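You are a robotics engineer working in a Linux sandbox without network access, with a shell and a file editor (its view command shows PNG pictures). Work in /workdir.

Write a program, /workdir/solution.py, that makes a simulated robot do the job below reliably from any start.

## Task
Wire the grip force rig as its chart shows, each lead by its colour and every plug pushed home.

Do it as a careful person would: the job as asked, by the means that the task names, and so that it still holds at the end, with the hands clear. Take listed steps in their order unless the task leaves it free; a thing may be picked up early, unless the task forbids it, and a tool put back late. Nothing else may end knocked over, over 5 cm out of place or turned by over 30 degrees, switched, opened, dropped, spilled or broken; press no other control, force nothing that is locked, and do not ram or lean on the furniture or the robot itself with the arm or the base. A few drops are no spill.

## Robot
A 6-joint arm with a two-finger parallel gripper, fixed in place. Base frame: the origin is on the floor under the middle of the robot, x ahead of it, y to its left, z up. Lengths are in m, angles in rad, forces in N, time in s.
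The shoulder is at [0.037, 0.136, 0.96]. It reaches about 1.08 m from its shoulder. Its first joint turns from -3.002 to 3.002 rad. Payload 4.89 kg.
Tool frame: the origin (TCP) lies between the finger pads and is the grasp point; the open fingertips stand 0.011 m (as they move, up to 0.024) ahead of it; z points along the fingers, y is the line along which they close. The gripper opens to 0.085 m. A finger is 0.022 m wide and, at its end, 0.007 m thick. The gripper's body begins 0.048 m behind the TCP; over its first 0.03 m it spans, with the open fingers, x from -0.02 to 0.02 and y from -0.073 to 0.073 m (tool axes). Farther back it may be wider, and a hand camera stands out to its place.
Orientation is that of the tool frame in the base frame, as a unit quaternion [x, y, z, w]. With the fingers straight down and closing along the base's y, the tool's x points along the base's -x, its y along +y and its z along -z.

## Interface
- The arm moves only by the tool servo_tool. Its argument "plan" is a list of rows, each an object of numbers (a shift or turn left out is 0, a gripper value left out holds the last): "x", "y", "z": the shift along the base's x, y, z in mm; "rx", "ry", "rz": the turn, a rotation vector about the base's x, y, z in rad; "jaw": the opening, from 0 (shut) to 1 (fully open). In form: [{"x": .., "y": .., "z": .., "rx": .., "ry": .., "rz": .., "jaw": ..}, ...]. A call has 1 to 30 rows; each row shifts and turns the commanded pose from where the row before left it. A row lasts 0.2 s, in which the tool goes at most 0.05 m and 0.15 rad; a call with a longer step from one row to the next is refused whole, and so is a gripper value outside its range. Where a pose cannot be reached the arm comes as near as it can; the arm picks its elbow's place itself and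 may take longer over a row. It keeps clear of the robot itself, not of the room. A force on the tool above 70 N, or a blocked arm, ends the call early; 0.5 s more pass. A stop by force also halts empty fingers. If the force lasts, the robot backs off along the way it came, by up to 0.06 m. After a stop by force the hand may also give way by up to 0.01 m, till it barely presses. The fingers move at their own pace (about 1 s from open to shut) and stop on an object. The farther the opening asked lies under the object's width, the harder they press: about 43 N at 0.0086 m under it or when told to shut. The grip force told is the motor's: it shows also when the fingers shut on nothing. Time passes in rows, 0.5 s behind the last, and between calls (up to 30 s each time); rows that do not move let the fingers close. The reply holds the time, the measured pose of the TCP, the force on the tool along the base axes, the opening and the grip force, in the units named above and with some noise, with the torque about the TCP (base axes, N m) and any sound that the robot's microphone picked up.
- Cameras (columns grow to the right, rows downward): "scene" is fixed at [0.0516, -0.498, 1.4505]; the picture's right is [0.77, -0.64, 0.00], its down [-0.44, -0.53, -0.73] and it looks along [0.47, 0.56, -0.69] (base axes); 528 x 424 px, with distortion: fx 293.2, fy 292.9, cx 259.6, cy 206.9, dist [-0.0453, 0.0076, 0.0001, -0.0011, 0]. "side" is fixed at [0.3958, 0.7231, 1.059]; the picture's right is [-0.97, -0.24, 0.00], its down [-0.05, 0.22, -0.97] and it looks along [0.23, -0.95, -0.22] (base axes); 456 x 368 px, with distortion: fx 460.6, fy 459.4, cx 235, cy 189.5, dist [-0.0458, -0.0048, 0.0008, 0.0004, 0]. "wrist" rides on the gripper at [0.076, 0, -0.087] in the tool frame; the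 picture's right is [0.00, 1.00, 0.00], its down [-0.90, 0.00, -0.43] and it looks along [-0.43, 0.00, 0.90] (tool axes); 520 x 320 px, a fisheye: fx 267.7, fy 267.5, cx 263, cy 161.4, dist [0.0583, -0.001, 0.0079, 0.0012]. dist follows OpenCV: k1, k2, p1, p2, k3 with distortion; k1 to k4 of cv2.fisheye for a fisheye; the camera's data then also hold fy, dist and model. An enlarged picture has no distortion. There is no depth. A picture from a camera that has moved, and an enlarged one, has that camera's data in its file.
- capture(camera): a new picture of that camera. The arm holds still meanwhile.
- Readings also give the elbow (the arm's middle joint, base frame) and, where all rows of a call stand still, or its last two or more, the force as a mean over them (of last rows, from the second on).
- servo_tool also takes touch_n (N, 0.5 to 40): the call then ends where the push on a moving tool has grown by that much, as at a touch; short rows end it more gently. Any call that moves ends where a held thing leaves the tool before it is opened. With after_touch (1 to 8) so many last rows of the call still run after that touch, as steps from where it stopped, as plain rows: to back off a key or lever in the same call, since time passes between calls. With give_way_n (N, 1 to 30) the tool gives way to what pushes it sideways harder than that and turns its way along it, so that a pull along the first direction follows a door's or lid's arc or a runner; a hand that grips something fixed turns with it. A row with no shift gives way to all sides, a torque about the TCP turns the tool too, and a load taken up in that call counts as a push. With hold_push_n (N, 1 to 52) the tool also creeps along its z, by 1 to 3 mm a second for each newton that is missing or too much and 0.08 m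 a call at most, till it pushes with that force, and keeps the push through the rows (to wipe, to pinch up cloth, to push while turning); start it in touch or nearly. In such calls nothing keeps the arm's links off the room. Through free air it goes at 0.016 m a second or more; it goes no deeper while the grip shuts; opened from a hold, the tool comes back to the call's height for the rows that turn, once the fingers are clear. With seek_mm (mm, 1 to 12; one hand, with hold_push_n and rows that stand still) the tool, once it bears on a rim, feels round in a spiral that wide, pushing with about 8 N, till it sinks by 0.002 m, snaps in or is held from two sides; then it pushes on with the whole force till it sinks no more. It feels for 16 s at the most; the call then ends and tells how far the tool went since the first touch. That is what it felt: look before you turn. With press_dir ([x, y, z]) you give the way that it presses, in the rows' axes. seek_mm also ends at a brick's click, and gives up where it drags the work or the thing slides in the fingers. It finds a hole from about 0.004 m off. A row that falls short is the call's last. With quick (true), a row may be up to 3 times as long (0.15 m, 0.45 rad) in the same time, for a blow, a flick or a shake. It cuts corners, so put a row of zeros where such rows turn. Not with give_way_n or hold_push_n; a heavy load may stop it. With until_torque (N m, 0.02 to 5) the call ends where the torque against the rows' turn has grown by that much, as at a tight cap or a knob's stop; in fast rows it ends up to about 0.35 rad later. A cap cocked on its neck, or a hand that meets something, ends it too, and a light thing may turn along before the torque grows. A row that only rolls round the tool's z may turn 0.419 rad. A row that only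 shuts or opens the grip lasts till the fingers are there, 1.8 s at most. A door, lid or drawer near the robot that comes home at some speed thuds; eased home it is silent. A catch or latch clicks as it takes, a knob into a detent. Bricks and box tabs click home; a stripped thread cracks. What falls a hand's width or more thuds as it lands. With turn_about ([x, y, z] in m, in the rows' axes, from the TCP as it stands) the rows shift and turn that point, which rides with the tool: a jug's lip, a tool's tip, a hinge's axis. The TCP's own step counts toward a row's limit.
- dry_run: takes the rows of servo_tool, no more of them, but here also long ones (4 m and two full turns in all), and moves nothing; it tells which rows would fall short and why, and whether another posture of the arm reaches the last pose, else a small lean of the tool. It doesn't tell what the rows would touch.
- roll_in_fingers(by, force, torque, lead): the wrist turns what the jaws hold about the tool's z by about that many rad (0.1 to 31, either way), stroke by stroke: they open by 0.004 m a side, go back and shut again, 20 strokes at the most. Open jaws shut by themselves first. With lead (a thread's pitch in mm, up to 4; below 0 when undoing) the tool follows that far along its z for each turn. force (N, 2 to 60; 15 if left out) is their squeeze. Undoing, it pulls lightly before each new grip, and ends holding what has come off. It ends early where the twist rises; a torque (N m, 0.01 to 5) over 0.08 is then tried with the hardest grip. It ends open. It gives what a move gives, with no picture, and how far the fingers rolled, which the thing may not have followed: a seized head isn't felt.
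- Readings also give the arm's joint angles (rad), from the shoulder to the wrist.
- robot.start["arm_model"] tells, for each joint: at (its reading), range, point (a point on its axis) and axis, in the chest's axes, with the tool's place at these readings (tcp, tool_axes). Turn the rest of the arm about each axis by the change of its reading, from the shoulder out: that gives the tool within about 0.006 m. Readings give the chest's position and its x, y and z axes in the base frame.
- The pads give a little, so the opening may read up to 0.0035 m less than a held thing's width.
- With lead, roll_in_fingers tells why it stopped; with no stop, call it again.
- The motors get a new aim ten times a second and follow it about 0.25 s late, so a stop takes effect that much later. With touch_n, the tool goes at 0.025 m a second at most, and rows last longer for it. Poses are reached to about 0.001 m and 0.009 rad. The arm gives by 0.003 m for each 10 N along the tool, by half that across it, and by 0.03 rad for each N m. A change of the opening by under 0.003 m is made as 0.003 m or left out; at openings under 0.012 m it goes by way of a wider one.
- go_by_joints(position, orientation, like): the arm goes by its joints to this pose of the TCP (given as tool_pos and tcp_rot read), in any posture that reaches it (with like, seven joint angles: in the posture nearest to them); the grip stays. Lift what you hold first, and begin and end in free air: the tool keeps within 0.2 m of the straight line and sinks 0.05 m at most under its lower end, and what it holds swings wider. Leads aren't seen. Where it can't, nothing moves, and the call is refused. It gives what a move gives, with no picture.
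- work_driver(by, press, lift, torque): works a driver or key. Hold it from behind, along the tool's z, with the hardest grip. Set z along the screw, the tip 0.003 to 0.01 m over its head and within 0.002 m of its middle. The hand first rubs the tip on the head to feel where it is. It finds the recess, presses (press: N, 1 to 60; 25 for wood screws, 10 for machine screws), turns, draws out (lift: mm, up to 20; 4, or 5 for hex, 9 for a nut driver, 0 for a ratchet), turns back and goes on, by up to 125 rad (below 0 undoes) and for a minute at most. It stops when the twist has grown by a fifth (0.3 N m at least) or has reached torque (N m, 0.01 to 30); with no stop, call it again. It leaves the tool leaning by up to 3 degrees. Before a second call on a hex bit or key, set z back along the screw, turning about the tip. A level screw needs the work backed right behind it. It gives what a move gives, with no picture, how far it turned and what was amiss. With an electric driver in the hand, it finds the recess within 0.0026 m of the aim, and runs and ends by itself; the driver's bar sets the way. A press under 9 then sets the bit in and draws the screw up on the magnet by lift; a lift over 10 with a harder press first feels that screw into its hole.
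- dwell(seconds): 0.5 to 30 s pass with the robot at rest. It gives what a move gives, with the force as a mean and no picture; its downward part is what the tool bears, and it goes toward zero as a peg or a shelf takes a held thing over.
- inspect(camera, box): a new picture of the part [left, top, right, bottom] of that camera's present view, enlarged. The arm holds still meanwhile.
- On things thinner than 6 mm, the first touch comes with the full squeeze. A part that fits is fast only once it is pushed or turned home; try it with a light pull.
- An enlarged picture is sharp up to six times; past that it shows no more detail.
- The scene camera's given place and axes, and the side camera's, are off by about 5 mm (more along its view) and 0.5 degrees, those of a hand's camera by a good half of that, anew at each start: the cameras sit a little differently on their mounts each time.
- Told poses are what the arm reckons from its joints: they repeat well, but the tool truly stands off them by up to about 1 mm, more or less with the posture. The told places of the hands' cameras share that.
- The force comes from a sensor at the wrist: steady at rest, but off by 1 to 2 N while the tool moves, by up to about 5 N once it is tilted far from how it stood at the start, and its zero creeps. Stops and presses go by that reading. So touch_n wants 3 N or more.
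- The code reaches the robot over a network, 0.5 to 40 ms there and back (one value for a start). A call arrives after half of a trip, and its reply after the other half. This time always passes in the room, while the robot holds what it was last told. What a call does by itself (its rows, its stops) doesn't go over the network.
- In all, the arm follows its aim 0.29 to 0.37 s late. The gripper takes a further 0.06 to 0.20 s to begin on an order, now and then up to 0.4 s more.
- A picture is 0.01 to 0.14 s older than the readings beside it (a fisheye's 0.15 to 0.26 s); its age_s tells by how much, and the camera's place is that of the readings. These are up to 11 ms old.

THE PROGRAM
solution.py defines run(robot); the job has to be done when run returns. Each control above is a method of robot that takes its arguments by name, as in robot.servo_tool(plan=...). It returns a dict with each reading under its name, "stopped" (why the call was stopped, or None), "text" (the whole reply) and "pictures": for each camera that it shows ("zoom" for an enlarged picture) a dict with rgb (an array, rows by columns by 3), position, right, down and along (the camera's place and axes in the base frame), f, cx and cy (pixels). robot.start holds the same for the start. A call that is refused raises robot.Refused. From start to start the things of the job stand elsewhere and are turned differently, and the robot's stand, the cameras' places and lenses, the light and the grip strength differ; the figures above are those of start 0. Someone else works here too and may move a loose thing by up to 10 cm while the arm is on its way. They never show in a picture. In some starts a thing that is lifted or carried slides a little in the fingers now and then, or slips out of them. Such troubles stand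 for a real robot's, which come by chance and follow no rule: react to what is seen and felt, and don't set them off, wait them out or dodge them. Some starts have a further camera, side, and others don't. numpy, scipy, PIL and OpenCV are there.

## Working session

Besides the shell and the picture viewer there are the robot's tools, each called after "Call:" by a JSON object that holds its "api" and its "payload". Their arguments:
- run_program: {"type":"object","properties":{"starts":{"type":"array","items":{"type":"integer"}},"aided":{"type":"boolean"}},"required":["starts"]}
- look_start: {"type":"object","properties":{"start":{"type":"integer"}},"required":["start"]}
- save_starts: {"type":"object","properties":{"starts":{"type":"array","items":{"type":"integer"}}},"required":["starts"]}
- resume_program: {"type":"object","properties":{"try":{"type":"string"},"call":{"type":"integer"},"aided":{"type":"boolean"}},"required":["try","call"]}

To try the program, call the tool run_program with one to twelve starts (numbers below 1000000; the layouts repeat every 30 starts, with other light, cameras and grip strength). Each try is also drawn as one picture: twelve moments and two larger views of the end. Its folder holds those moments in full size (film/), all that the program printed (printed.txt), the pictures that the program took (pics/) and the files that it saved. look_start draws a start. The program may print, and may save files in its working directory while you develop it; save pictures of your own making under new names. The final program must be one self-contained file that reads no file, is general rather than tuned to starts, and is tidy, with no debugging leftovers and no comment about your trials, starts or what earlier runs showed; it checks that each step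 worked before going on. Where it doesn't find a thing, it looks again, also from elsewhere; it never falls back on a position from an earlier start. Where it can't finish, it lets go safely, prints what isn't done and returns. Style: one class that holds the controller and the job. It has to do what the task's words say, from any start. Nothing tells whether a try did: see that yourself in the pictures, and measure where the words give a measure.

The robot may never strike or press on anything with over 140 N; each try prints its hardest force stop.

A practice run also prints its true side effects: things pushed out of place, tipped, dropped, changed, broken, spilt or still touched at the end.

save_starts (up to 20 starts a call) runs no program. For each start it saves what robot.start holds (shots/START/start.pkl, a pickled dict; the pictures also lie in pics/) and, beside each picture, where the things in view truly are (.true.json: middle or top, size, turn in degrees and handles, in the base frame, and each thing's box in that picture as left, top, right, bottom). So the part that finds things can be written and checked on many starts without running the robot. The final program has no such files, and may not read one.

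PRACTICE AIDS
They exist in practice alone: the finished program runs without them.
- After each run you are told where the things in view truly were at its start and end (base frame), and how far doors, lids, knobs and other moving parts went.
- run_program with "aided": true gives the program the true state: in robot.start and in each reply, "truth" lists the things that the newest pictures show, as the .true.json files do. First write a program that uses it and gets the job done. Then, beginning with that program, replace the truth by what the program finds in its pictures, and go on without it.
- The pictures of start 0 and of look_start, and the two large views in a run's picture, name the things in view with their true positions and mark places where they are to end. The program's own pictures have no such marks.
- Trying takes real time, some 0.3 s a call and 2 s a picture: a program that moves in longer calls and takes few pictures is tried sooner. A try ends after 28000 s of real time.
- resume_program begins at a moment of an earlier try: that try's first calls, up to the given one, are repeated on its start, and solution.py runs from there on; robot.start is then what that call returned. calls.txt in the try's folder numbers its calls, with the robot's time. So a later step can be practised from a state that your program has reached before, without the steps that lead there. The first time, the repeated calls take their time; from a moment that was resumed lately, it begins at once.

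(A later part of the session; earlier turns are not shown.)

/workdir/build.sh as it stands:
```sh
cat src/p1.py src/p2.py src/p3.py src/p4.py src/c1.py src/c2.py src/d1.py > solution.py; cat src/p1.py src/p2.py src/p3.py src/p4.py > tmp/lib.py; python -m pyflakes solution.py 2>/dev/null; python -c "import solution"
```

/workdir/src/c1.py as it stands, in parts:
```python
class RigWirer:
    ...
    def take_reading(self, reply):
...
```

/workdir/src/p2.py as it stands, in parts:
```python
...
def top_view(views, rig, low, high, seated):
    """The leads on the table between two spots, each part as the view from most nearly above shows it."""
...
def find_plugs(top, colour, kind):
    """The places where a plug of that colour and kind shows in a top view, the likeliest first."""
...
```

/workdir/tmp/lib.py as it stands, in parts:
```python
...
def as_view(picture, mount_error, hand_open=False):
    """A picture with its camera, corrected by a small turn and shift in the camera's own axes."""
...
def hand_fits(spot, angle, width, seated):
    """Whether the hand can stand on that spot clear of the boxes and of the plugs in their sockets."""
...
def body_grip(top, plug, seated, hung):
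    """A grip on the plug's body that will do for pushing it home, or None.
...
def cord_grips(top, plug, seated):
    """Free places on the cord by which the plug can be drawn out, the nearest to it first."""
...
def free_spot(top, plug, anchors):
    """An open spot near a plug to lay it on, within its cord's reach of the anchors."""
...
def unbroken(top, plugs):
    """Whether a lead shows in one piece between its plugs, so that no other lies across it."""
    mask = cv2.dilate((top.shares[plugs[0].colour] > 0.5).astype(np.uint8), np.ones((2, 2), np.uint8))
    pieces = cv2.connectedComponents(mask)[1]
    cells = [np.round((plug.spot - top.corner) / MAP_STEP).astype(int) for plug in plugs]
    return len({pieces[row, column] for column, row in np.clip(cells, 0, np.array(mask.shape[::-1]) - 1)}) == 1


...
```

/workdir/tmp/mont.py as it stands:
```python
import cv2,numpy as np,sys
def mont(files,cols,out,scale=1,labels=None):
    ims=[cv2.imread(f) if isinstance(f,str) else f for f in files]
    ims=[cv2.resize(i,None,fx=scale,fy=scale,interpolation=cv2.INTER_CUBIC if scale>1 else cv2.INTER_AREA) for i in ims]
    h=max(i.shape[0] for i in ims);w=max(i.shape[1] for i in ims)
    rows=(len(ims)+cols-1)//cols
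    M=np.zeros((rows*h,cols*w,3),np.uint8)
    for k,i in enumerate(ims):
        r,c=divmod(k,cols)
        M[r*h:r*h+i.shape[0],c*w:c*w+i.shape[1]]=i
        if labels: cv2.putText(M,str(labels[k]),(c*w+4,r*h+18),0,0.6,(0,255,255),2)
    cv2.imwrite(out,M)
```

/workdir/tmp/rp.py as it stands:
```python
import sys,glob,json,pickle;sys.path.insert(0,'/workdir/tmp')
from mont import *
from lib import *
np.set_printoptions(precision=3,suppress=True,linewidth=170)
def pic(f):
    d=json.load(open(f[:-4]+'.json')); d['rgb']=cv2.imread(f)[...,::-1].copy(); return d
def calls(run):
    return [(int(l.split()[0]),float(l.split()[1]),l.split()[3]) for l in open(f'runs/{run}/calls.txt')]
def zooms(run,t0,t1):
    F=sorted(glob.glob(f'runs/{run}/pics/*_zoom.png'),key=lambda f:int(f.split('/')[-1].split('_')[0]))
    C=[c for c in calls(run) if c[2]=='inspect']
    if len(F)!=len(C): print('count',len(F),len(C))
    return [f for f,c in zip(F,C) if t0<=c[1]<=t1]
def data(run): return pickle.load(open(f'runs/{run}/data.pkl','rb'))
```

Call:
{"api": "run_program", "payload": {"starts": [0,1,2,3,10,11,12,14], "aided": true}}

```text
start 0: the program crashed; ended at 7 s after 6 calls; force stops 0; side effects: none; picture: runs/011_start0/film.png
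truly, at the start (base frame, m): black lead middle [0.592, 0.166, 0.743]; black plug middle [0.677, 0.227, 0.746], turned -83.0 degrees; black plug middle [0.689, 0.127, 0.746], turned -83.0 degrees; grey lead middle [0.518, -0.044, 0.743]; grey plug middle [0.614, -0.004, 0.745], turned -96.0 degrees; grey plug middle [0.603, -0.103, 0.745], turned -96.0 degrees; red lead middle [0.607, -0.057, 0.749]; red plug middle [0.683, 0.009, 0.746], turned -76.0 degrees; red plug middle [0.708, -0.088, 0.746], turned -76.0 degrees; blue lead middle [0.57, -0.202, 0.743]; blue plug middle [0.663, -0.15, 0.746], turned -89.0 degrees; blue plug middle [0.665, -0.25, 0.746], turned -89.0 degrees; yellow lead middle [0.512, -0.352, 0.743]; yellow plug middle [0.599, -0.292, 0.746], turned -84.0 degrees; yellow plug middle [0.61, -0.392, 0.746], turned -84.0 degrees
truly, at the end (base frame, m): black lead middle [0.592, 0.166, 0.743]; black plug middle [0.677, 0.227, 0.746], turned -83.0 degrees; black plug middle [0.689, 0.127, 0.746], turned -83.0 degrees; grey lead middle [0.518, -0.044, 0.743]; grey plug middle [0.614, -0.004, 0.745], turned -96.0 degrees; grey plug middle [0.603, -0.103, 0.745], turned -96.0 degrees; red lead middle [0.607, -0.057, 0.749]; red plug middle [0.683, 0.009, 0.746], turned -76.0 degrees; red plug middle [0.708, -0.088, 0.746], turned -76.0 degrees; blue lead middle [0.57, -0.202, 0.743]; blue plug middle [0.663, -0.15, 0.746], turned -89.0 degrees; blue plug middle [0.665, -0.25, 0.746], turned -89.0 degrees; yellow lead middle [0.512, -0.352, 0.743]; yellow plug middle [0.599, -0.292, 0.746], turned -84.0 degrees; yellow plug middle [0.61, -0.392, 0.746], turned -84.0 degrees; wiring chart middle [0.992, -0.212, 0.873], turned -95.0 degrees
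Traceback (most recent call last):
  File "solution.py", line 963, in run
    w.find_rig(); w.read_chart(); w.feel_table()
    ~~~~~~~~~~^^
  File "solution.py", line 642, in find_rig
    if rough is not None and self.measure_rig(rough):
                             ~~~~~~~~~~~~~~~~^^^^^^^
  File "solution.py", line 655, in measure_rig
    view = self.look_at(target, 0.55 * distance)
  File "solution.py", line 626, in look_at
    self.take_reading(self.robot.inspect(camera="wrist", box=box))
    ~~~~~~~~~~~~~~~~~^^^^^^^^^^^^^^^^^^^^^^^^^^^^^^^^^^^^^^^^^^^^^
  File "solution.py", line 559, in take_reading
    self.position = np.array(reply["tool_pos"], float)
                             ~~~~~^^^^^^^^^^^^
KeyError: 'tool_pos'

During handling of the above exception, another exception occurred:

Traceback (most recent call last):
  File "solution.py", line 966, in run
    except Exception: w.log(traceback.format_exc()[-500:])
                      ~~~~~^^^^^^^^^^^^^^^^^^^^^^^^^^^^^^^
  File "solution.py", line 941, in log
    with open('log.txt', 'a') as f: print(round(self.reading['time_s']), *a, file=f)
                                                ~~~~~~~~~~~~^^^^^^^^^^
KeyError: 'time_s'

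start 1: the program crashed; ended at 9 s after 6 calls; force stops 0; side effects: none; picture: runs/011_start1/film.png
truly, at the start (base frame, m): black lead middle [0.695, 0.205, 0.743]; black plug middle [0.798, 0.224, 0.746], turned -108.0 degrees; black plug middle [0.767, 0.129, 0.746], turned -108.0 degrees; grey lead middle [0.709, 0.04, 0.743]; grey plug middle [0.809, 0.069, 0.745], turned -103.0 degrees; grey plug middle [0.787, -0.029, 0.745], turned -103.0 degrees; red lead middle [0.644, -0.106, 0.743]; red plug middle [0.747, -0.082, 0.746], turned -105.0 degrees; red plug middle [0.722, -0.179, 0.746], turned -105.0 degrees; blue lead middle [0.682, -0.342, 0.743]; blue plug middle [0.741, -0.254, 0.746], turned -62.0 degrees; blue plug middle [0.788, -0.342, 0.746], turned -62.0 degrees; yellow lead middle [0.619, -0.38, 0.744]; yellow plug middle [0.699, -0.311, 0.746], turned -77.0 degrees; yellow plug middle [0.721, -0.409, 0.746], turned -78.0 degrees
truly, at the end (base frame, m): black lead middle [0.695, 0.205, 0.743]; black plug middle [0.798, 0.224, 0.746], turned -108.0 degrees; black plug middle [0.767, 0.129, 0.746], turned -108.0 degrees; grey lead middle [0.709, 0.04, 0.743]; grey plug middle [0.809, 0.069, 0.745], turned -103.0 degrees; grey plug middle [0.787, -0.029, 0.745], turned -103.0 degrees; red lead middle [0.644, -0.106, 0.743]; red plug middle [0.747, -0.082, 0.746], turned -105.0 degrees; red plug middle [0.722, -0.179, 0.746], turned -105.0 degrees; blue lead middle [0.682, -0.342, 0.743]; blue plug middle [0.741, -0.254, 0.746], turned -62.0 degrees; blue plug middle [0.788, -0.342, 0.746], turned -62.0 degrees; yellow lead middle [0.619, -0.38, 0.744]; yellow plug middle [0.699, -0.311, 0.746], turned -77.0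 degrees; yellow plug middle [0.721, -0.409, 0.746], turned -78.0 degrees
Traceback (most recent call last):
  File "solution.py", line 963, in run
    w.find_rig(); w.read_chart(); w.feel_table()
    ~~~~~~~~~~^^
  File "solution.py", line 642, in find_rig
    if rough is not None and self.measure_rig(rough):
                             ~~~~~~~~~~~~~~~~^^^^^^^
  File "solution.py", line 655, in measure_rig
    view = self.look_at(target, 0.55 * distance)
  File "solution.py", line 626, in look_at
    self.take_reading(self.robot.inspect(camera="wrist", box=box))
    ~~~~~~~~~~~~~~~~~^^^^^^^^^^^^^^^^^^^^^^^^^^^^^^^^^^^^^^^^^^^^^
  File "solution.py", line 559, in take_reading
    self.position = np.array(reply["tool_pos"], float)
                             ~~~~~^^^^^^^^^^^^
KeyError: 'tool_pos'

During handling of the above exception, another exception occurred:

Traceback (most recent call last):
  File "solution.py", line 966, in run
    except Exception: w.log(traceback.format_exc()[-500:])
                      ~~~~~^^^^^^^^^^^^^^^^^^^^^^^^^^^^^^^
  File "solution.py", line 941, in log
    with open('log.txt', 'a') as f: print(round(self.reading['time_s']), *a, file=f)
                                                ~~~~~~~~~~~~^^^^^^^^^^
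KeyError: 'time_s'

start 2: the program crashed; ended at 7 s after 6 calls; force stops 0; side effects: none; picture: runs/011_start2/film.png
truly, at the start (base frame, m): black lead middle [0.658, 0.173, 0.743]; black plug middle [0.72, 0.256, 0.746], turned -65.0 degrees; black plug middle [0.762, 0.165, 0.746], turned -65.0 degrees; grey lead middle [0.593, -0.093, 0.743]; grey plug middle [0.683, -0.04, 0.745], turned -89.0 degrees; grey plug middle [0.685, -0.141, 0.745], turned -88.0 degrees; red lead middle [0.699, -0.149, 0.743]; red plug middle [0.786, -0.088, 0.746], turned -83.0 degrees; red plug middle [0.798, -0.188, 0.746], turned -83.0 degrees; blue lead middle [0.556, -0.263, 0.743]; blue plug middle [0.645, -0.206, 0.746], turned -86.0 degrees; blue plug middle [0.653, -0.305, 0.746], turned -85.0 degrees; yellow lead middle [0.692, -0.367, 0.743]; yellow plug middle [0.788, -0.322, 0.746], turned -93.0 degrees; yellow plug middle [0.783, -0.422, 0.746], turned -93.0 degrees
truly, at the end (base frame, m): black lead middle [0.658, 0.173, 0.743]; black plug middle [0.72, 0.256, 0.746], turned -65.0 degrees; black plug middle [0.762, 0.165, 0.746], turned -65.0 degrees; grey lead middle [0.593, -0.093, 0.743]; grey plug middle [0.683, -0.04, 0.745], turned -89.0 degrees; grey plug middle [0.685, -0.141, 0.745], turned -88.0 degrees; red lead middle [0.699, -0.149, 0.743]; red plug middle [0.786, -0.088, 0.746], turned -83.0 degrees; red plug middle [0.798, -0.188, 0.746], turned -83.0 degrees; blue lead middle [0.556, -0.263, 0.743]; blue plug middle [0.645, -0.206, 0.746], turned -86.0 degrees; blue plug middle [0.653, -0.305, 0.746], turned -85.0 degrees; yellow lead middle [0.692, -0.367, 0.743]; yellow plug middle [0.788, -0.322, 0.746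], turned -93.0 degrees; yellow plug middle [0.783, -0.422, 0.746], turned -93.0 degrees; wiring chart middle [1.061, -0.137, 0.873], turned -81.0 degrees
Traceback (most recent call last):
  File "solution.py", line 963, in run
    w.find_rig(); w.read_chart(); w.feel_table()
    ~~~~~~~~~~^^
  File "solution.py", line 642, in find_rig
    if rough is not None and self.measure_rig(rough):
                             ~~~~~~~~~~~~~~~~^^^^^^^
  File "solution.py", line 655, in measure_rig
    view = self.look_at(target, 0.55 * distance)
  File "solution.py", line 626, in look_at
    self.take_reading(self.robot.inspect(camera="wrist", box=box))
    ~~~~~~~~~~~~~~~~~^^^^^^^^^^^^^^^^^^^^^^^^^^^^^^^^^^^^^^^^^^^^^
  File "solution.py", line 559, in take_reading
    self.position = np.array(reply["tool_pos"], float)
                             ~~~~~^^^^^^^^^^^^
KeyError: 'tool_pos'

During handling of the above exception, another exception occurred:

Traceback (most recent call last):
  File "solution.py", line 966, in run
    except Exception: w.log(traceback.format_exc()[-500:])
                      ~~~~~^^^^^^^^^^^^^^^^^^^^^^^^^^^^^^^
  File "solution.py", line 941, in log
    with open('log.txt', 'a') as f: print(round(self.reading['time_s']), *a, file=f)
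                                                ~~~~~~~~~~~~^^^^^^^^^^
KeyError: 'time_s'

start 3: the program crashed; ended at 9 s after 6 calls; force stops 0; side effects: none; picture: runs/011_start3/film.png
truly, at the start (base frame, m): black lead middle [0.505, 0.084, 0.743]; black plug middle [0.571, 0.165, 0.746], turned -68.0 degrees; black plug middle [0.609, 0.073, 0.746], turned -68.0 degrees; grey lead middle [0.62, -0.023, 0.743]; grey plug middle [0.709, 0.031, 0.745], turned -88.0 degrees; grey plug middle [0.713, -0.069, 0.745], turned -88.0 degrees; red lead middle [0.618, -0.234, 0.743]; red plug middle [0.676, -0.146, 0.746], turned -61.0 degrees; red plug middle [0.725, -0.234, 0.746], turned -61.0 degrees; blue lead middle [0.582, -0.356, 0.743]; blue plug middle [0.652, -0.287, 0.746], turned -76.0 degrees; blue plug middle [0.691, -0.372, 0.746], turned -75.0 degrees; yellow lead middle [0.626, -0.452, 0.743]; yellow plug middle [0.732, -0.445, 0.746], turned -115.0 degrees; yellow plug middle [0.691, -0.536, 0.746], turned -115.0 degrees
truly, at the end (base frame, m): black lead middle [0.505, 0.084, 0.743]; black plug middle [0.571, 0.165, 0.746], turned -68.0 degrees; black plug middle [0.609, 0.073, 0.746], turned -68.0 degrees; grey lead middle [0.62, -0.023, 0.743]; grey plug middle [0.709, 0.031, 0.745], turned -88.0 degrees; grey plug middle [0.713, -0.069, 0.745], turned -88.0 degrees; red lead middle [0.618, -0.234, 0.743]; red plug middle [0.676, -0.146, 0.746], turned -61.0 degrees; red plug middle [0.725, -0.234, 0.746], turned -61.0 degrees; blue lead middle [0.582, -0.356, 0.743]; blue plug middle [0.652, -0.287, 0.746], turned -76.0 degrees; blue plug middle [0.691, -0.372, 0.746], turned -75.0 degrees; yellow lead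 middle [0.626, -0.452, 0.743]; yellow plug middle [0.732, -0.445, 0.746], turned -115.0 degrees; yellow plug middle [0.691, -0.536, 0.746], turned -115.0 degrees
Traceback (most recent call last):
  File "solution.py", line 963, in run
    w.find_rig(); w.read_chart(); w.feel_table()
    ~~~~~~~~~~^^
  File "solution.py", line 642, in find_rig
    if rough is not None and self.measure_rig(rough):
                             ~~~~~~~~~~~~~~~~^^^^^^^
  File "solution.py", line 655, in measure_rig
    view = self.look_at(target, 0.55 * distance)
  File "solution.py", line 626, in look_at
    self.take_reading(self.robot.inspect(camera="wrist", box=box))
    ~~~~~~~~~~~~~~~~~^^^^^^^^^^^^^^^^^^^^^^^^^^^^^^^^^^^^^^^^^^^^^
  File "solution.py", line 559, in take_reading
    self.position = np.array(reply["tool_pos"], float)
                             ~~~~~^^^^^^^^^^^^
KeyError: 'tool_pos'

During handling of the above exception, another exception occurred:

Traceback (most recent call last):
  File "solution.py", line 966, in run
    except Exception: w.log(traceback.format_exc()[-500:])
                      ~~~~~^^^^^^^^^^^^^^^^^^^^^^^^^^^^^^^
  File "solution.py", line 941, in log
    with open('log.txt', 'a') as f: print(round(self.reading['time_s']), *a, file=f)
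                                                ~~~~~~~~~~~~^^^^^^^^^^
KeyError: 'time_s'

start 10: the program crashed; ended at 7 s after 6 calls; force stops 0; side effects: none; picture: runs/011_start10/film.png
truly, at the start (base frame, m): black lead middle [0.688, 0.048, 0.744]; black plug middle [0.778, 0.108, 0.746], turned -83.0 degrees; black plug middle [0.777, 0.02, 0.747], turned -74.0 degrees; grey lead middle [0.657, -0.053, 0.746]; grey plug middle [0.75, -0.035, 0.745], turned -113.0 degrees; grey plug middle [0.735, -0.129, 0.745], turned -107.0 degrees; red lead middle [0.727, -0.285, 0.743]; red plug middle [0.788, -0.205, 0.746], turned -59.0 degrees; red plug middle [0.838, -0.291, 0.746], turned -59.0 degrees; blue lead middle [0.649, -0.429, 0.743]; blue plug middle [0.711, -0.342, 0.746], turned -64.0 degrees; blue plug middle [0.755, -0.432, 0.746], turned -64.0 degrees; yellow lead middle [0.699, -0.58, 0.743]; yellow plug middle [0.798, -0.542, 0.746], turned -97.0 degrees; yellow plug middle [0.785, -0.641, 0.746], turned -97.0 degrees
truly, at the end (base frame, m): black lead middle [0.688, 0.048, 0.744]; black plug middle [0.778, 0.108, 0.746], turned -83.0 degrees; black plug middle [0.777, 0.02, 0.747], turned -74.0 degrees; grey lead middle [0.657, -0.053, 0.746]; grey plug middle [0.75, -0.035, 0.745], turned -113.0 degrees; grey plug middle [0.735, -0.129, 0.745], turned -107.0 degrees; red lead middle [0.727, -0.285, 0.743]; red plug middle [0.788, -0.205, 0.746], turned -59.0 degrees; red plug middle [0.838, -0.291, 0.746], turned -59.0 degrees; blue lead middle [0.649, -0.429, 0.743]; blue plug middle [0.711, -0.342, 0.746], turned -64.0 degrees; blue plug middle [0.755, -0.432, 0.746], turned -64.0 degrees; yellow lead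 middle [0.699, -0.58, 0.743]; yellow plug middle [0.798, -0.542, 0.746], turned -97.0 degrees; yellow plug middle [0.785, -0.641, 0.746], turned -97.0 degrees
Traceback (most recent call last):
  File "solution.py", line 963, in run
    w.find_rig(); w.read_chart(); w.feel_table()
    ~~~~~~~~~~^^
  File "solution.py", line 642, in find_rig
    if rough is not None and self.measure_rig(rough):
                             ~~~~~~~~~~~~~~~~^^^^^^^
  File "solution.py", line 655, in measure_rig
    view = self.look_at(target, 0.55 * distance)
  File "solution.py", line 626, in look_at
    self.take_reading(self.robot.inspect(camera="wrist", box=box))
    ~~~~~~~~~~~~~~~~~^^^^^^^^^^^^^^^^^^^^^^^^^^^^^^^^^^^^^^^^^^^^^
  File "solution.py", line 559, in take_reading
    self.position = np.array(reply["tool_pos"], float)
                             ~~~~~^^^^^^^^^^^^
KeyError: 'tool_pos'

During handling of the above exception, another exception occurred:

Traceback (most recent call last):
  File "solution.py", line 966, in run
    except Exception: w.log(traceback.format_exc()[-500:])
                      ~~~~~^^^^^^^^^^^^^^^^^^^^^^^^^^^^^^^
  File "solution.py", line 941, in log
    with open('log.txt', 'a') as f: print(round(self.reading['time_s']), *a, file=f)
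                                                ~~~~~~~~~~~~^^^^^^^^^^
KeyError: 'time_s'

start 11: the program crashed; ended at 9 s after 6 calls; force stops 0; side effects: none; picture: runs/011_start11/film.png
truly, at the start (base frame, m): black lead middle [0.699, 0.063, 0.743]; black plug middle [0.742, 0.158, 0.746], turned -53.0 degrees; black plug middle [0.802, 0.078, 0.746], turned -53.0 degrees; grey lead middle [0.688, -0.078, 0.744]; grey plug middle [0.78, -0.03, 0.745], turned -91.0 degrees; grey plug middle [0.778, -0.13, 0.745], turned -91.0 degrees; red lead middle [0.737, -0.142, 0.743]; red plug middle [0.822, -0.078, 0.746], turned -81.0 degrees; red plug middle [0.838, -0.177, 0.746], turned -81.0 degrees; blue lead middle [0.72, -0.252, 0.743]; blue plug middle [0.82, -0.217, 0.746], turned -99.0 degrees; blue plug middle [0.804, -0.316, 0.746], turned -99.0 degrees; yellow lead middle [0.729, -0.492, 0.743]; yellow plug middle [0.807, -0.42, 0.746], turned -75.0 degrees; yellow plug middle [0.833, -0.517, 0.746], turned -75.0 degrees
truly, at the end (base frame, m): black lead middle [0.699, 0.063, 0.743]; black plug middle [0.742, 0.158, 0.746], turned -53.0 degrees; black plug middle [0.802, 0.078, 0.746], turned -53.0 degrees; grey lead middle [0.688, -0.078, 0.744]; grey plug middle [0.78, -0.03, 0.745], turned -91.0 degrees; grey plug middle [0.778, -0.13, 0.745], turned -91.0 degrees; red lead middle [0.737, -0.142, 0.743]; red plug middle [0.822, -0.078, 0.746], turned -81.0 degrees; red plug middle [0.838, -0.177, 0.746], turned -81.0 degrees; blue lead middle [0.72, -0.252, 0.743]; blue plug middle [0.82, -0.217, 0.746], turned -99.0 degrees; blue plug middle [0.804, -0.316, 0.746], turned -99.0 degrees; yellow lead middle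 [0.729, -0.492, 0.743]; yellow plug middle [0.807, -0.42, 0.746], turned -75.0 degrees; yellow plug middle [0.833, -0.517, 0.746], turned -75.0 degrees
Traceback (most recent call last):
  File "solution.py", line 963, in run
    w.find_rig(); w.read_chart(); w.feel_table()
    ~~~~~~~~~~^^
  File "solution.py", line 642, in find_rig
    if rough is not None and self.measure_rig(rough):
                             ~~~~~~~~~~~~~~~~^^^^^^^
  File "solution.py", line 655, in measure_rig
    view = self.look_at(target, 0.55 * distance)
  File "solution.py", line 626, in look_at
    self.take_reading(self.robot.inspect(camera="wrist", box=box))
    ~~~~~~~~~~~~~~~~~^^^^^^^^^^^^^^^^^^^^^^^^^^^^^^^^^^^^^^^^^^^^^
  File "solution.py", line 559, in take_reading
    self.position = np.array(reply["tool_pos"], float)
                             ~~~~~^^^^^^^^^^^^
KeyError: 'tool_pos'

During handling of the above exception, another exception occurred:

Traceback (most recent call last):
  File "solution.py", line 966, in run
    except Exception: w.log(traceback.format_exc()[-500:])
                      ~~~~~^^^^^^^^^^^^^^^^^^^^^^^^^^^^^^^
  File "solution.py", line 941, in log
    with open('log.txt', 'a') as f: print(round(self.reading['time_s']), *a, file=f)
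                                                ~~~~~~~~~~~~^^^^^^^^^^
KeyError: 'time_s'

start 12: the program crashed; ended at 8 s after 6 calls; force stops 0; side effects: none; picture: runs/011_start12/film.png
truly, at the start (base frame, m): black lead middle [0.651, 0.114, 0.743]; black plug middle [0.743, 0.164, 0.746], turned -90.0 degrees; black plug middle [0.742, 0.064, 0.746], turned -90.0 degrees; grey lead middle [0.757, 0.076, 0.745]; grey plug middle [0.857, 0.13, 0.745], turned -103.0 degrees; grey plug middle [0.834, 0.032, 0.745], turned -103.0 degrees; red lead middle [0.767, 0.065, 0.743]; red plug middle [0.873, 0.079, 0.746], turned -110.0 degrees; red plug middle [0.838, -0.015, 0.746], turned -110.0 degrees; blue lead middle [0.733, -0.188, 0.743]; blue plug middle [0.839, -0.193, 0.746], turned -121.0 degrees; blue plug middle [0.787, -0.279, 0.746], turned -121.0 degrees; yellow lead middle [0.714, -0.392, 0.743]; yellow plug middle [0.82, -0.378, 0.746], turned -111.0 degrees; yellow plug middle [0.784, -0.472, 0.746], turned -111.0 degrees
truly, at the end (base frame, m): black lead middle [0.651, 0.114, 0.743]; black plug middle [0.743, 0.164, 0.746], turned -90.0 degrees; black plug middle [0.742, 0.064, 0.746], turned -90.0 degrees; grey lead middle [0.757, 0.076, 0.745]; grey plug middle [0.857, 0.13, 0.745], turned -103.0 degrees; grey plug middle [0.834, 0.032, 0.745], turned -103.0 degrees; red lead middle [0.767, 0.065, 0.743]; red plug middle [0.873, 0.079, 0.746], turned -110.0 degrees; red plug middle [0.838, -0.015, 0.746], turned -110.0 degrees; blue lead middle [0.733, -0.188, 0.743]; blue plug middle [0.839, -0.193, 0.746], turned -121.0 degrees; blue plug middle [0.787, -0.279, 0.746], turned -121.0 degrees; yellow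 lead middle [0.714, -0.392, 0.743]; yellow plug middle [0.82, -0.378, 0.746], turned -111.0 degrees; yellow plug middle [0.784, -0.472, 0.746], turned -111.0 degrees
Traceback (most recent call last):
  File "solution.py", line 963, in run
    w.find_rig(); w.read_chart(); w.feel_table()
    ~~~~~~~~~~^^
  File "solution.py", line 642, in find_rig
    if rough is not None and self.measure_rig(rough):
                             ~~~~~~~~~~~~~~~~^^^^^^^
  File "solution.py", line 655, in measure_rig
    view = self.look_at(target, 0.55 * distance)
  File "solution.py", line 626, in look_at
    self.take_reading(self.robot.inspect(camera="wrist", box=box))
    ~~~~~~~~~~~~~~~~~^^^^^^^^^^^^^^^^^^^^^^^^^^^^^^^^^^^^^^^^^^^^^
  File "solution.py", line 559, in take_reading
    self.position = np.array(reply["tool_pos"], float)
                             ~~~~~^^^^^^^^^^^^
KeyError: 'tool_pos'

During handling of the above exception, another exception occurred:

Traceback (most recent call last):
  File "solution.py", line 966, in run
    except Exception: w.log(traceback.format_exc()[-500:])
                      ~~~~~^^^^^^^^^^^^^^^^^^^^^^^^^^^^^^^
  File "solution.py", line 941, in log
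    with open('log.txt', 'a') as f: print(round(self.reading['time_s']), *a, file=f)
                                                ~~~~~~~~~~~~^^^^^^^^^^
KeyError: 'time_s'

start 14: the program crashed; ended at 7 s after 6 calls; force stops 0; side effects: none; picture: runs/011_start14/film.png
truly, at the start (base frame, m): black lead middle [0.58, 0.101, 0.744]; black plug middle [0.676, 0.136, 0.746], turned -101.0 degrees; black plug middle [0.663, 0.034, 0.746], turned -101.0 degrees; grey lead middle [0.593, 0.011, 0.743]; grey plug middle [0.666, 0.086, 0.745], turned -76.0 degrees; grey plug middle [0.696, -0.013, 0.745], turned -73.0 degrees; red lead middle [0.583, -0.104, 0.743]; red plug middle [0.686, -0.079, 0.746], turned -104.0 degrees; red plug middle [0.661, -0.176, 0.746], turned -104.0 degrees; blue lead middle [0.617, -0.323, 0.744]; blue plug middle [0.667, -0.237, 0.746], turned -67.0 degrees; blue plug middle [0.733, -0.327, 0.746], turned -67.0 degrees; yellow lead middle [0.595, -0.336, 0.743]; yellow plug middle [0.699, -0.298, 0.746], turned -95.0 degrees; yellow plug middle [0.678, -0.395, 0.746], turned -96.0 degrees
truly, at the end (base frame, m): black lead middle [0.58, 0.101, 0.744]; black plug middle [0.676, 0.136, 0.746], turned -101.0 degrees; black plug middle [0.663, 0.034, 0.746], turned -101.0 degrees; grey lead middle [0.593, 0.011, 0.743]; grey plug middle [0.666, 0.086, 0.745], turned -76.0 degrees; grey plug middle [0.696, -0.013, 0.745], turned -73.0 degrees; red lead middle [0.583, -0.104, 0.743]; red plug middle [0.686, -0.079, 0.746], turned -104.0 degrees; red plug middle [0.661, -0.176, 0.746], turned -104.0 degrees; blue lead middle [0.617, -0.323, 0.744]; blue plug middle [0.667, -0.237, 0.746], turned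 -67.0 degrees; blue plug middle [0.733, -0.327, 0.746], turned -67.0 degrees; yellow lead middle [0.595, -0.336, 0.743]; yellow plug middle [0.699, -0.298, 0.746], turned -95.0 degrees; yellow plug middle [0.678, -0.395, 0.746], turned -96.0 degrees
Traceback (most recent call last):
  File "solution.py", line 963, in run
    w.find_rig(); w.read_chart(); w.feel_table()
    ~~~~~~~~~~^^
  File "solution.py", line 642, in find_rig
    if rough is not None and self.measure_rig(rough):
                             ~~~~~~~~~~~~~~~~^^^^^^^
  File "solution.py", line 655, in measure_rig
    view = self.look_at(target, 0.55 * distance)
  File "solution.py", line 626, in look_at
    self.take_reading(self.robot.inspect(camera="wrist", box=box))
    ~~~~~~~~~~~~~~~~~^^^^^^^^^^^^^^^^^^^^^^^^^^^^^^^^^^^^^^^^^^^^^
  File "solution.py", line 559, in take_reading
    self.position = np.array(reply["tool_pos"], float)
                             ~~~~~^^^^^^^^^^^^
KeyError: 'tool_pos'

During handling of the above exception, another exception occurred:

Traceback (most recent call last):
  File "solution.py", line 966, in run
    except Exception: w.log(traceback.format_exc()[-500:])
                      ~~~~~^^^^^^^^^^^^^^^^^^^^^^^^^^^^^^^
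  File "solution.py", line 941, in log
    with open('log.txt', 'a') as f: print(round(self.reading['time_s']), *a, file=f)
                                                ~~~~~~~~~~~~^^^^^^^^^^
KeyError: 'time_s'
```

```bash
cd /workdir && python - <<'E'
c=open('/workdir/src/c1.py').read()
c=c.replace('''        self.take_reading(self.robot.inspect(camera="wrist", box=box))
        return as_view(self.reading["pictures"]["zoom"], self.mount_error, hand_open)
''','''        return as_view(self.robot.inspect(camera="wrist", box=box)["pictures"]["zoom"], self.mount_error, hand_open)
''')
open('/workdir/src/c1.py','w').write(c)
d=open('/workdir/src/d1.py').read()
d=d.replace("self.reading['time_s']","self.reading.get('time_s',0)")
open('/workdir/src/d1.py','w').write(d)
E
sh build.sh
cat > tmp/t11.py <<'E'
from rp import *
run='010_start0';D=data(run);S=[d for d in D if 'tag' in d];rig,err=S[0]['rig'],S[0]['err']
Z=zooms(run,422,441); seated={0,2,3,4,5,6,7}
top=top_view([as_view(pic(f),err) for f in Z[-4:-1]],rig,(-0.15,0),(0.85,0.32),seated)
p=find_plugs(top,'grey','flat')[0];print(free_spot(top,p,[(0.265,0.04)]),body_grip(top,p,seated,{'black','red','blue','grey'}),len(cord_grips(top,p,seated)),hand_fits(p.spot,0,0.01,set()),unbroken(top,[p]))
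E
python tmp/t11.py
```

```text
[0.139 0.157] namespace(spot=array([0.161, 0.09 ]), angle=np.float64(0.4188790204786391), width=0.017, to_plug=0.005500000000000001, crowded=np.False_, run_up=np.float64(0.035), back_out=np.float64(0.063)) 28 True True
```

Call:
{"api": "run_program", "payload": {"starts": [0,11], "aided": true}}

```text
start 0: the program ran to its end; ended at 804 s after 509 calls; force stops 3, the hardest at 121 N; side effects: none; picture: runs/012_start0/film.png
truly, at the start (base frame, m): black lead middle [0.592, 0.166, 0.743]; black plug middle [0.677, 0.227, 0.746], turned -83.0 degrees; black plug middle [0.689, 0.127, 0.746], turned -83.0 degrees; grey lead middle [0.518, -0.044, 0.743]; grey plug middle [0.614, -0.004, 0.745], turned -96.0 degrees; grey plug middle [0.603, -0.103, 0.745], turned -96.0 degrees; red lead middle [0.607, -0.057, 0.749]; red plug middle [0.683, 0.009, 0.746], turned -76.0 degrees; red plug middle [0.708, -0.088, 0.746], turned -76.0 degrees; blue lead middle [0.57, -0.202, 0.743]; blue plug middle [0.663, -0.15, 0.746], turned -89.0 degrees; blue plug middle [0.665, -0.25, 0.746], turned -89.0 degrees; yellow lead middle [0.512, -0.352, 0.743]; yellow plug middle [0.599, -0.292, 0.746], turned -84.0 degrees; yellow plug middle [0.61, -0.392, 0.746], turned -84.0 degrees
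truly, at the end (base frame, m): black lead middle [0.676, 0.11, 0.768]; black plug middle [0.75, 0.215, 0.778], turned -89.0 degrees; black plug middle [0.75, 0.0, 0.778], turned -91.0 degrees; grey lead middle [0.666, 0.026, 0.762]; grey plug middle [0.75, 0.105, 0.778], turned -90.0 degrees; grey plug middle [0.75, -0.05, 0.778], turned -90.0 degrees; red lead middle [0.663, -0.164, 0.777]; red plug middle [0.752, -0.1, 0.778], turned -90.0 degrees; red plug middle [0.752, -0.245, 0.778], turned -90.0 degrees; blue lead middle [0.668, -0.242, 0.772]; blue plug middle [0.752, -0.15, 0.778], turned -89.0 degrees; blue plug middle [0.752, -0.335, 0.778], turned -90.0 degrees; yellow lead middle [0.662, -0.444, 0.76]; yellow plug middle [0.752, -0.389, 0.778], turned -90.0 degrees; yellow plug middle [0.752, -0.482, 0.778], turned -90.0 degrees; wiring chart middle [0.992, -0.212, 0.873], turned -95.0 degrees
[0, 1, 2, 3, 4, 5, 6, 7, 8, 9]

start 11: the program ran to its end; ended at 835 s after 536 calls; force stops 3, the hardest at 118 N; side effects: none; picture: runs/012_start11/film.png
truly, at the start (base frame, m): black lead middle [0.699, 0.063, 0.743]; black plug middle [0.742, 0.158, 0.746], turned -53.0 degrees; black plug middle [0.802, 0.078, 0.746], turned -53.0 degrees; grey lead middle [0.688, -0.078, 0.744]; grey plug middle [0.78, -0.03, 0.745], turned -91.0 degrees; grey plug middle [0.778, -0.13, 0.745], turned -91.0 degrees; red lead middle [0.737, -0.142, 0.743]; red plug middle [0.822, -0.078, 0.746], turned -81.0 degrees; red plug middle [0.838, -0.177, 0.746], turned -81.0 degrees; blue lead middle [0.72, -0.252, 0.743]; blue plug middle [0.82, -0.217, 0.746], turned -99.0 degrees; blue plug middle [0.804, -0.316, 0.746], turned -99.0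 degrees; yellow lead middle [0.729, -0.492, 0.743]; yellow plug middle [0.807, -0.42, 0.746], turned -75.0 degrees; yellow plug middle [0.833, -0.517, 0.746], turned -75.0 degrees
truly, at the end (base frame, m): black lead middle [0.776, 0.107, 0.764]; black plug middle [0.85, 0.215, 0.778], turned -89.0 degrees; black plug middle [0.85, 0.0, 0.777], turned -90.0 degrees; grey lead middle [0.766, 0.032, 0.765]; grey plug middle [0.85, 0.105, 0.778], turned -89.0 degrees; grey plug middle [0.85, -0.05, 0.778], turned -91.0 degrees; red lead middle [0.77, -0.16, 0.761]; red plug middle [0.852, -0.1, 0.778], turned -90.0 degrees; red plug middle [0.852, -0.245, 0.778], turned -90.0 degrees; blue lead middle [0.769, -0.237, 0.783]; blue plug middle [0.85, -0.151, 0.778], turned -88.0 degrees; blue plug middle [0.851, -0.336, 0.778], turned -88.0 degrees; yellow lead middle [0.76, -0.435, 0.764]; yellow plug middle [0.852, -0.389, 0.778], turned -90.0 degrees; yellow plug middle [0.852, -0.482, 0.778], turned -90.0 degrees; wiring chart middle [1.157, -0.071, 0.873], turned -100.0 degrees
[0, 1, 2, 3, 4, 5, 6, 7, 8, 9]
```

```bash
cd /workdir; for s in 0 11; do grep -v -e ' hole' -e 'see 20.0 ' runs/012_start$s/log.txt | awk '!(/see/ && /L28\.[2-8]/)' | cut -c1-250; echo; done; grep -v 'servo_tool$' runs/012_start0/calls.txt | grep -v 'inspect$' | head
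```

```text
40 kykydedeww [0.7628 0.2157 0.7787 0.0008]
54 plug red 6 [0.303 0.058] 15 0.93 (0, 0, 0)
96 push 6.4/2 5.0/4 3.8/8 3.1/10 2.3/14 -1.2/10! -1.8/13 -1.8/20 [-20.  -3.   4.] -0.018
104 out 6 -0.3 0.3
116 plug red 4 [0.262 0.091] 57 0.92 (0, 0, 0)
155 push 8.8/4 6.8/2 5.0/2 3.7/4 2.4/7 0.6/9 -1.7/9! -2.6/11 -2.6/15 [-15.  -3.   1.] -0.012
162 out 4 3.4 3.4
178 plug black 0 [-0.012  0.087] 6 0.92 (0, 0, 0)
214 push 5.7/2 4.4/5 3.5/7 2.2/9 -0.6/9! -1.7/11 -1.8/19 [-19.  -5.   3.] -0.012
222 out 0 -1.2 3.8
236 plug black 2 [0.087 0.074] 0 0.92 (0, 0, 0)
275 push 6.7/4 5.8/6 5.2/9 4.0/13 3.2/17 2.3/21 -1.7/16! -1.8/21 [-21.  -4.   3.] -0.016
282 out 2 2.8 3.3
296 plug grey 3 [0.318 0.161] -6 0.93 (0, 0, 0)
337 push 6.7/5 4.2/7 3.4/9 2.6/11 0.0/10 -1.6/10! -1.6/16 [-16.  -3.   4.] -0.018
344 out 3 -1.2 0.2
358 plug grey 1 [0.137 0.093] 30 0.89 (0, 40, 68)
371   see 20.5 20.6: -12.6 L26.9 0.4 1.8 [-6.1, 0.4, 20.3, 90]
375 askew -0.0016000000000000007 0.021400000000000002 None
375 lay [0.119 0.157]
399 plug grey 1 [0.097 0.059] 21 0.93 (0, 0, 0)
438 push 6.2/4 5.8/12 4.3/13 2.7/16 2.6/20 -0.6/21 -2.2/17! -2.3/25 [-25.  -5.   5.] -0.02
444 out 1 -0.1 4.0
456 plug blue 5 [0.365 0.103] 0 0.94 (0, 0, 28)
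469 carry stop 0.0148 [ 4.8  1.2 -1.4] 
stopped in row 11: the force on the tool changed by as much as was asked; the commanded pose now lies on the row's line, as far along as the tool got
469 lay [0.333 0.177]
485 plug blue 5 [0.361 0.132] 0 0.88 (0, 40, 68)
537 push 9.8/2 8.7/5 7.5/6 4.9/7 4.4/10 3.2/14 2.4/17 -0.8/19! -1.7/20 -1.7/25 [-25.  -3.   3.] -0.014
544 out 5 -0.9 0.1
557 plug blue 7 [0.465 0.098] -21 0.95 (0, 0, 28)
599 push 7.4/1 5.8/4 5.0/6 3.9/10 1.4/12 1.0/12 -1.2/14! -1.3/18 [-18.  -1.   2.] -0.014
607 out 7 -0.2 0.3
620 plug yellow 9 [0.606 0.156] 6 0.93 (0, 0, 28)
671 push 11.2/5 8.7/4 7.7/7 5.8/6 4.3/8 3.7/12 2.9/16 2.1/20 -0.8/17! -2.1/19 -2.2/24 [-24.   2.   2.] -0.018
678 out 9 0.1 3.6
691 plug yellow 8 [0.515 0.158] 72 0.94 (0, 0, 28)
720 slip -0.0017000000000000001
720 lay [0.563 0.188]
747 plug yellow 8 [0.558 0.184] 45 0.94 (0, 0, 28)
794 push 10.1/3 7.8/3 5.7/4 4.2/5 3.3/7 2.5/10 -0.3/13 -1.8/11! -2.4/16 -2.4/21 [-21.  -1.   2.] -0.018
802 out 8 -0.5 0.3

43 kykydedeww [0.8637 0.217  0.7787 0.0009]
56 plug black 2 [0.136 0.062] 39 0.91 (0, 0, 0)
92 push 5.8/3 4.9/5 3.4/8 1.5/10 -0.1/10 -1.6/10! -1.7/15 [-15.  -3.   1.] -0.018
100 out 2 2.3 2.9
114 plug black 0 [0.057 0.121] 48 0.92 (0, 0, 0)
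147 push 3.6/1 3.4/8 2.3/13 0.1/10 -1.4/10! -1.8/15 [-15.  -4.   2.] -0.012
154 out 0 -0.0 2.8
166 plug blue 7 [0.531 0.062] -9 0.95 (0, 0, 0)
201 push 9.5/2 8.3/5 6.1/6 5.0/9 4.1/13 2.3/14 0.1/14! -0.3/18 [-18.  -1.   2.] -0.016
207 out 7 0.3 0.0
220 plug blue 5 [0.434 0.045] 6 0.95 (0, 0, 0)
258 push 7.0/2 5.9/5 4.7/7 3.5/10 2.2/11 -0.6/11! -0.7/16 [-16.  -2.   2.] -0.012
264 out 5 3.7 3.6
278 plug yellow 9 [0.731 0.034] 15 0.81 None
278 cord 0.039
292 lay [0.702 0.095]
316 plug yellow 8 [0.636 0.062] -9 0.93 (0, 0, 0)
347 push 4.6/1 4.5/8 3.6/12 1.3/11 -0.7/13! -0.8/20 [-20.   1.   2.] -0.016
353 out 8 -0.2 0.2
367 plug yellow 9 [0.709 0.083] -21 0.93 (0, 0, 0)
406 push 11.0/2 9.0/3 7.7/3 5.4/5 4.8/7 2.5/9 0.7/9! -0.4/15 -0.4/17 [-17.  -2.   1.] -0.008
412 out 9 -2.0 3.8
424 plug red 4 [0.293 0.045] 9 0.93 (0, 0, 0)
460 push 10.1/2 8.5/4 6.8/4 5.5/5 4.1/10 3.1/12 1.0/12 -1.0/12! -1.1/17 [-17.  -3.   3.] -0.016
467 out 4 0.1 0.2
480 plug red 6 [0.392 0.031] 9 0.85 None
480 cord 0.039
494 lay [0.432 0.174]
510 plug red 6 [0.416 0.071] -9 0.93 (0, 0, 0)
547 push 11.0/2 9.4/3 7.9/4 6.0/6 5.3/8 4.0/12 2.3/13 0.8/13! -0.8/18 -0.8/23 [-23.  -3.   1.] -0.014
554 out 6 0.3 0.2
566 plug grey 3 [0.349 0.084] 6 0.93 (0, 0, 0)
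578   see 20.5 19.7: -12.6 L27.6 0.3 1.6 [-5.9, -0.4, 18.4, 87]
578 askew -0.0009000000000000015 0.021400000000000002 None
578 lay [0.286 0.118]
600 plug grey 3 [0.298 0.104] 9 0.76 (0, 40, 68)
648 push 7.7/6 6.5/9 5.8/11 4.2/14 3.2/17 3.0/22 -0.6/17! -0.7/23 [-23.  -3.   4.] -0.018
655 out 3 -7.8 -2.7
668 plug grey 1 [0.199 0.035] -15 0.63 None
668 cord 0.039
674 missed 0.0128 [0.7931 0.0279 0.7697] stopped in row 11: the force on the tool changed by as much as was asked; the commanded pose now lies on the row's line, as far along as the tool got
691 plug grey 1 [0.2   0.035] -15 0.61 None
691 cord 0.084
706 lay [0.227 0.095]
728 plug grey 1 [0.221 0.085] 0 0.91 (0, 0, 0)
728 cord 0.054
743 lay [0.187 0.149]
765 plug grey 1 [0.166 0.15 ] 36 0.92 (0, 0, 28)
827 push 7.4/6 7.3/13 seek st position: [0.0, -0.0001, 0.9601]
chest axes: [[1.0, 0.0, 0.0], [0.0, 1.0, 0.0], [0.0, 0.0, 1.0]]
stops so far: 3, the hardest at 118 N
stopped in row 2: it sank and bears again, or is held from two sides; the commanded pose is now the measured one 3.3/7 3.2/13 3.0/20 1.2/25 1.1/27 -1.9/23 -3.8/22! -4.0/30 [-30.  -2.   4.] -0.102
833 out 1 -1.4 3.9

2 2.3 s capture
4 5.0 s capture
```

```bash
cd /workdir && awk '$2>370 && $2<400' runs/012_start0/calls.txt | tr '\n' ';'; echo; awk '$2>464 && $2<480' runs/012_start0/calls.txt | tr '\n' ';'; echo;  awk '$2>715 && $2<740' runs/012_start0/calls.txt | tr '\n' ';'; ls runs/012_start0/film; cat runs/012_start0/printed.txt
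```

```text
241 371.0 s servo_tool;242 371.0 s inspect;243 375.1 s servo_tool;244 380.0 s servo_tool;245 381.9 s servo_tool;246 383.6 s servo_tool;247 385.4 s servo_tool;248 387.9 s servo_tool;249 387.9 s inspect;250 390.8 s servo_tool;251 390.8 s inspect;252 393.7 s servo_tool;253 393.7 s inspect;254 399.0 s servo_tool;255 399.0 s inspect;
301 466.4 s servo_tool;302 469.1 s servo_tool;303 470.5 s servo_tool;304 473.4 s servo_tool;305 475.3 s servo_tool;306 477.1 s servo_tool;307 478.4 s servo_tool;308 479.5 s servo_tool;309 479.5 s inspect;
456 715.9 s servo_tool;457 717.2 s servo_tool;458 718.4 s servo_tool;459 719.7 s servo_tool;460 719.7 s inspect;461 726.5 s servo_tool;462 727.9 s servo_tool;463 730.4 s servo_tool;464 732.3 s servo_tool;465 734.1 s servo_tool;466 736.8 s servo_tool;467 736.8 s inspect;468 739.7 s servo_tool;469 739.7 s inspect;00_0s.png
01_36s.png
02_61s.png
03_99s.png
04_147s.png
05_188s.png
06_266s.png
07_331s.png
08_464s.png
09_641s.png
10_712s.png
11_804s.png
[0, 1, 2, 3, 4, 5, 6, 7, 8, 9]
```

```bash
cd /workdir && awk '$2>476 && $2<497' runs/012_start0/calls.txt | tr '\n' ';'; cat > tmp/t12.py <<'E'
from rp import *
Z=zooms('012_start0',455,486)
for f in Z: p=pic(f); print(f[-12:],np.round(p['position'],3),np.round(p['along'],2))
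mont([cv2.resize(cv2.imread(f),(400,400)) for f in Z]+[cv2.resize(cv2.imread('runs/012_start0/film/08_464s.png'),(400,400))],4,'tmp/a.png',1)
E
python tmp/t12.py
```

```text
306 477.1 s servo_tool;307 478.4 s servo_tool;308 479.5 s servo_tool;309 479.5 s inspect;310 481.6 s servo_tool;311 481.6 s inspect;312 482.8 s servo_tool;313 482.8 s inspect;314 484.9 s servo_tool;315 484.9 s inspect;316 486.7 s servo_tool;317 488.2 s servo_tool;318 489.4 s servo_tool;319 490.7 s servo_tool;320 492.0 s servo_tool;321 496.6 s servo_tool;336_zoom.png [ 0.64  -0.15   0.955] [ 0.31  0.   -0.95]
342_zoom.png [ 0.578 -0.148  0.852] [ 0.43 -0.   -0.9 ]
351_zoom.png [ 0.563 -0.171  0.947] [ 0.45 -0.01 -0.89]
353_zoom.png [ 0.578 -0.164  0.971] [ 0.46  0.01 -0.89]
355_zoom.png [ 0.582 -0.128  0.982] [ 0.46  0.   -0.89]
357_zoom.png [ 0.612 -0.149  0.954] [ 0.32 -0.01 -0.95]
```

View /workdir/tmp/a.png

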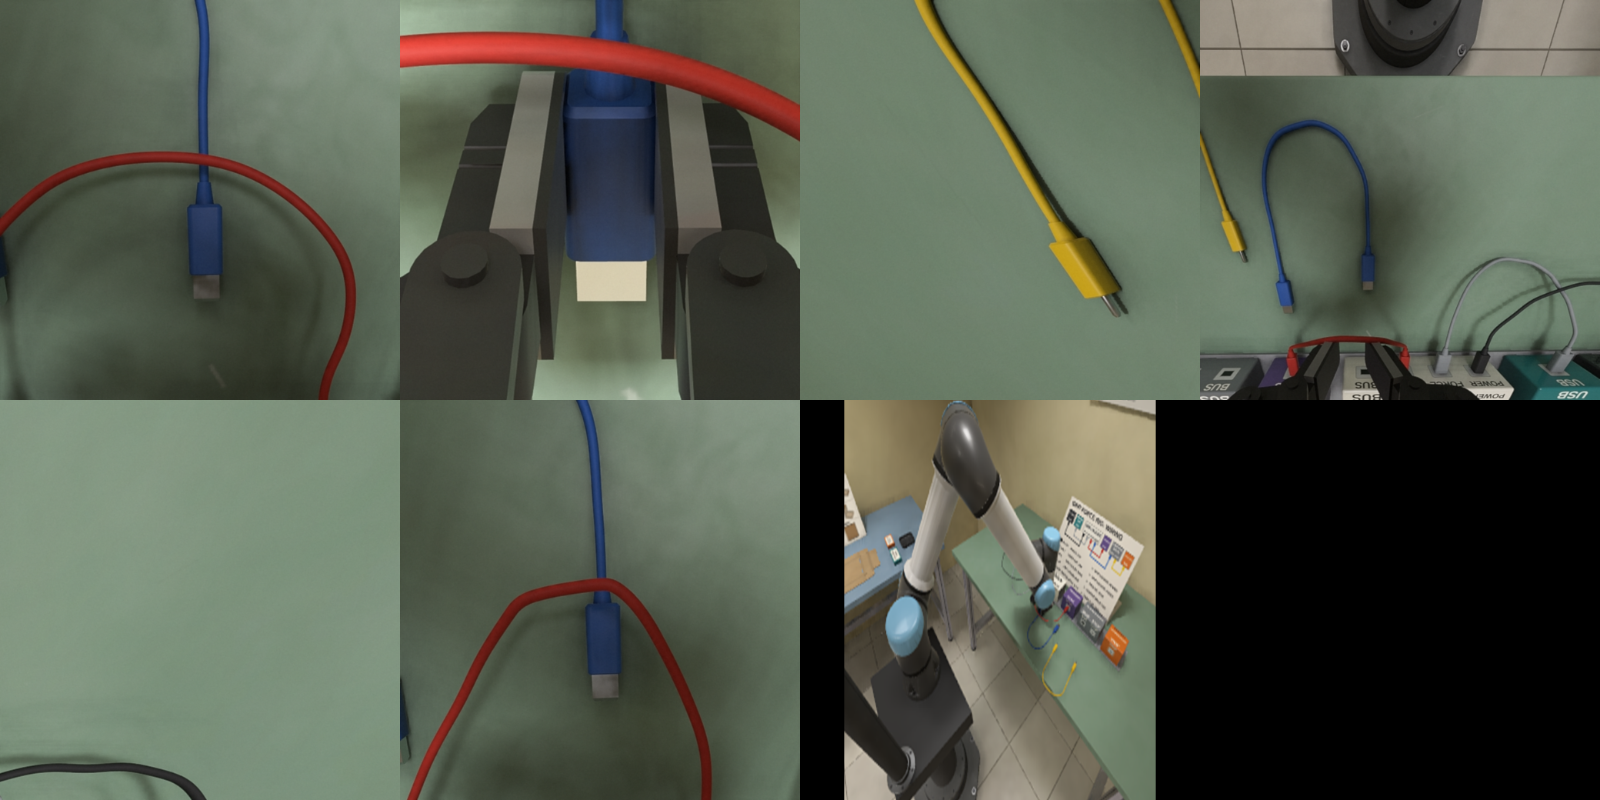

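```bash
cd /workdir && awk '$1>690 && $1<722' runs/012_start0/log.txt; awk '$1>565 && $1<602 || $1>764 && $1<820' runs/012_start11/log.txt | cut -c1-200; awk '$2>577 && $2<602' runs/012_start11/calls.txt | tr '\n' ';' | sed 's/servo_tool/s/g';  cat > tmp/t12.py <<'E'
from rp import *
Z=zooms('012_start11',565,579)+zooms('012_start11',667,669)+zooms('012_start11',764,820)
mont([cv2.resize(cv2.imread(f),(330,330)) for f in Z]+[cv2.resize(cv2.imread(f),(330,330)) for f in zooms('012_start0',691,721)],5,'tmp/a.png',1)
E
python tmp/t12.py
```

```text
691 plug yellow 8 [0.515 0.158] 72 0.94 (0, 0, 28)
703   see 20.5 18.8: -12.3 L28.6 1.1 1.2 [-8.2, 0.2, 18.5, 90]
720   see 21.7 18.8: -15.2 L28.6 1.1 1.2 [-8.0, -0.5, 18.6, 90]
720 slip -0.0017000000000000001
720 lay [0.563 0.188]
566 plug grey 3 [0.349 0.084] 6 0.93 (0, 0, 0)
578   see 20.5 19.7: -12.6 L27.6 0.3 1.6 [-5.9, -0.4, 18.4, 87]
578 askew -0.0009000000000000015 0.021400000000000002 None
578 lay [0.286 0.118]
600 plug grey 3 [0.298 0.104] 9 0.76 (0, 40, 68)
765 plug grey 1 [0.166 0.15 ] 36 0.92 (0, 0, 28)
777   see 20.5 19.2: -13.2 L28.6 0.2 1.0 [-5.5, -0.9, 18.9, 90]
794   see 20.8 19.2: -14.5 L28.6 0.4 0.5 [-5.6, -0.8, 18.7, 90]
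794 hole [ 0.  -0.   0.1]
387 577.8 s s;388 577.9 s inspect;389 582.1 s s;390 583.6 s s;391 585.4 s s;392 587.3 s s;393 590.3 s s;394 590.3 s inspect;395 593.2 s s;396 593.2 s inspect;397 596.1 s s;398 596.1 s inspect;399 600.1 s s;400 600.1 s inspect;401 601.9 s s;
```

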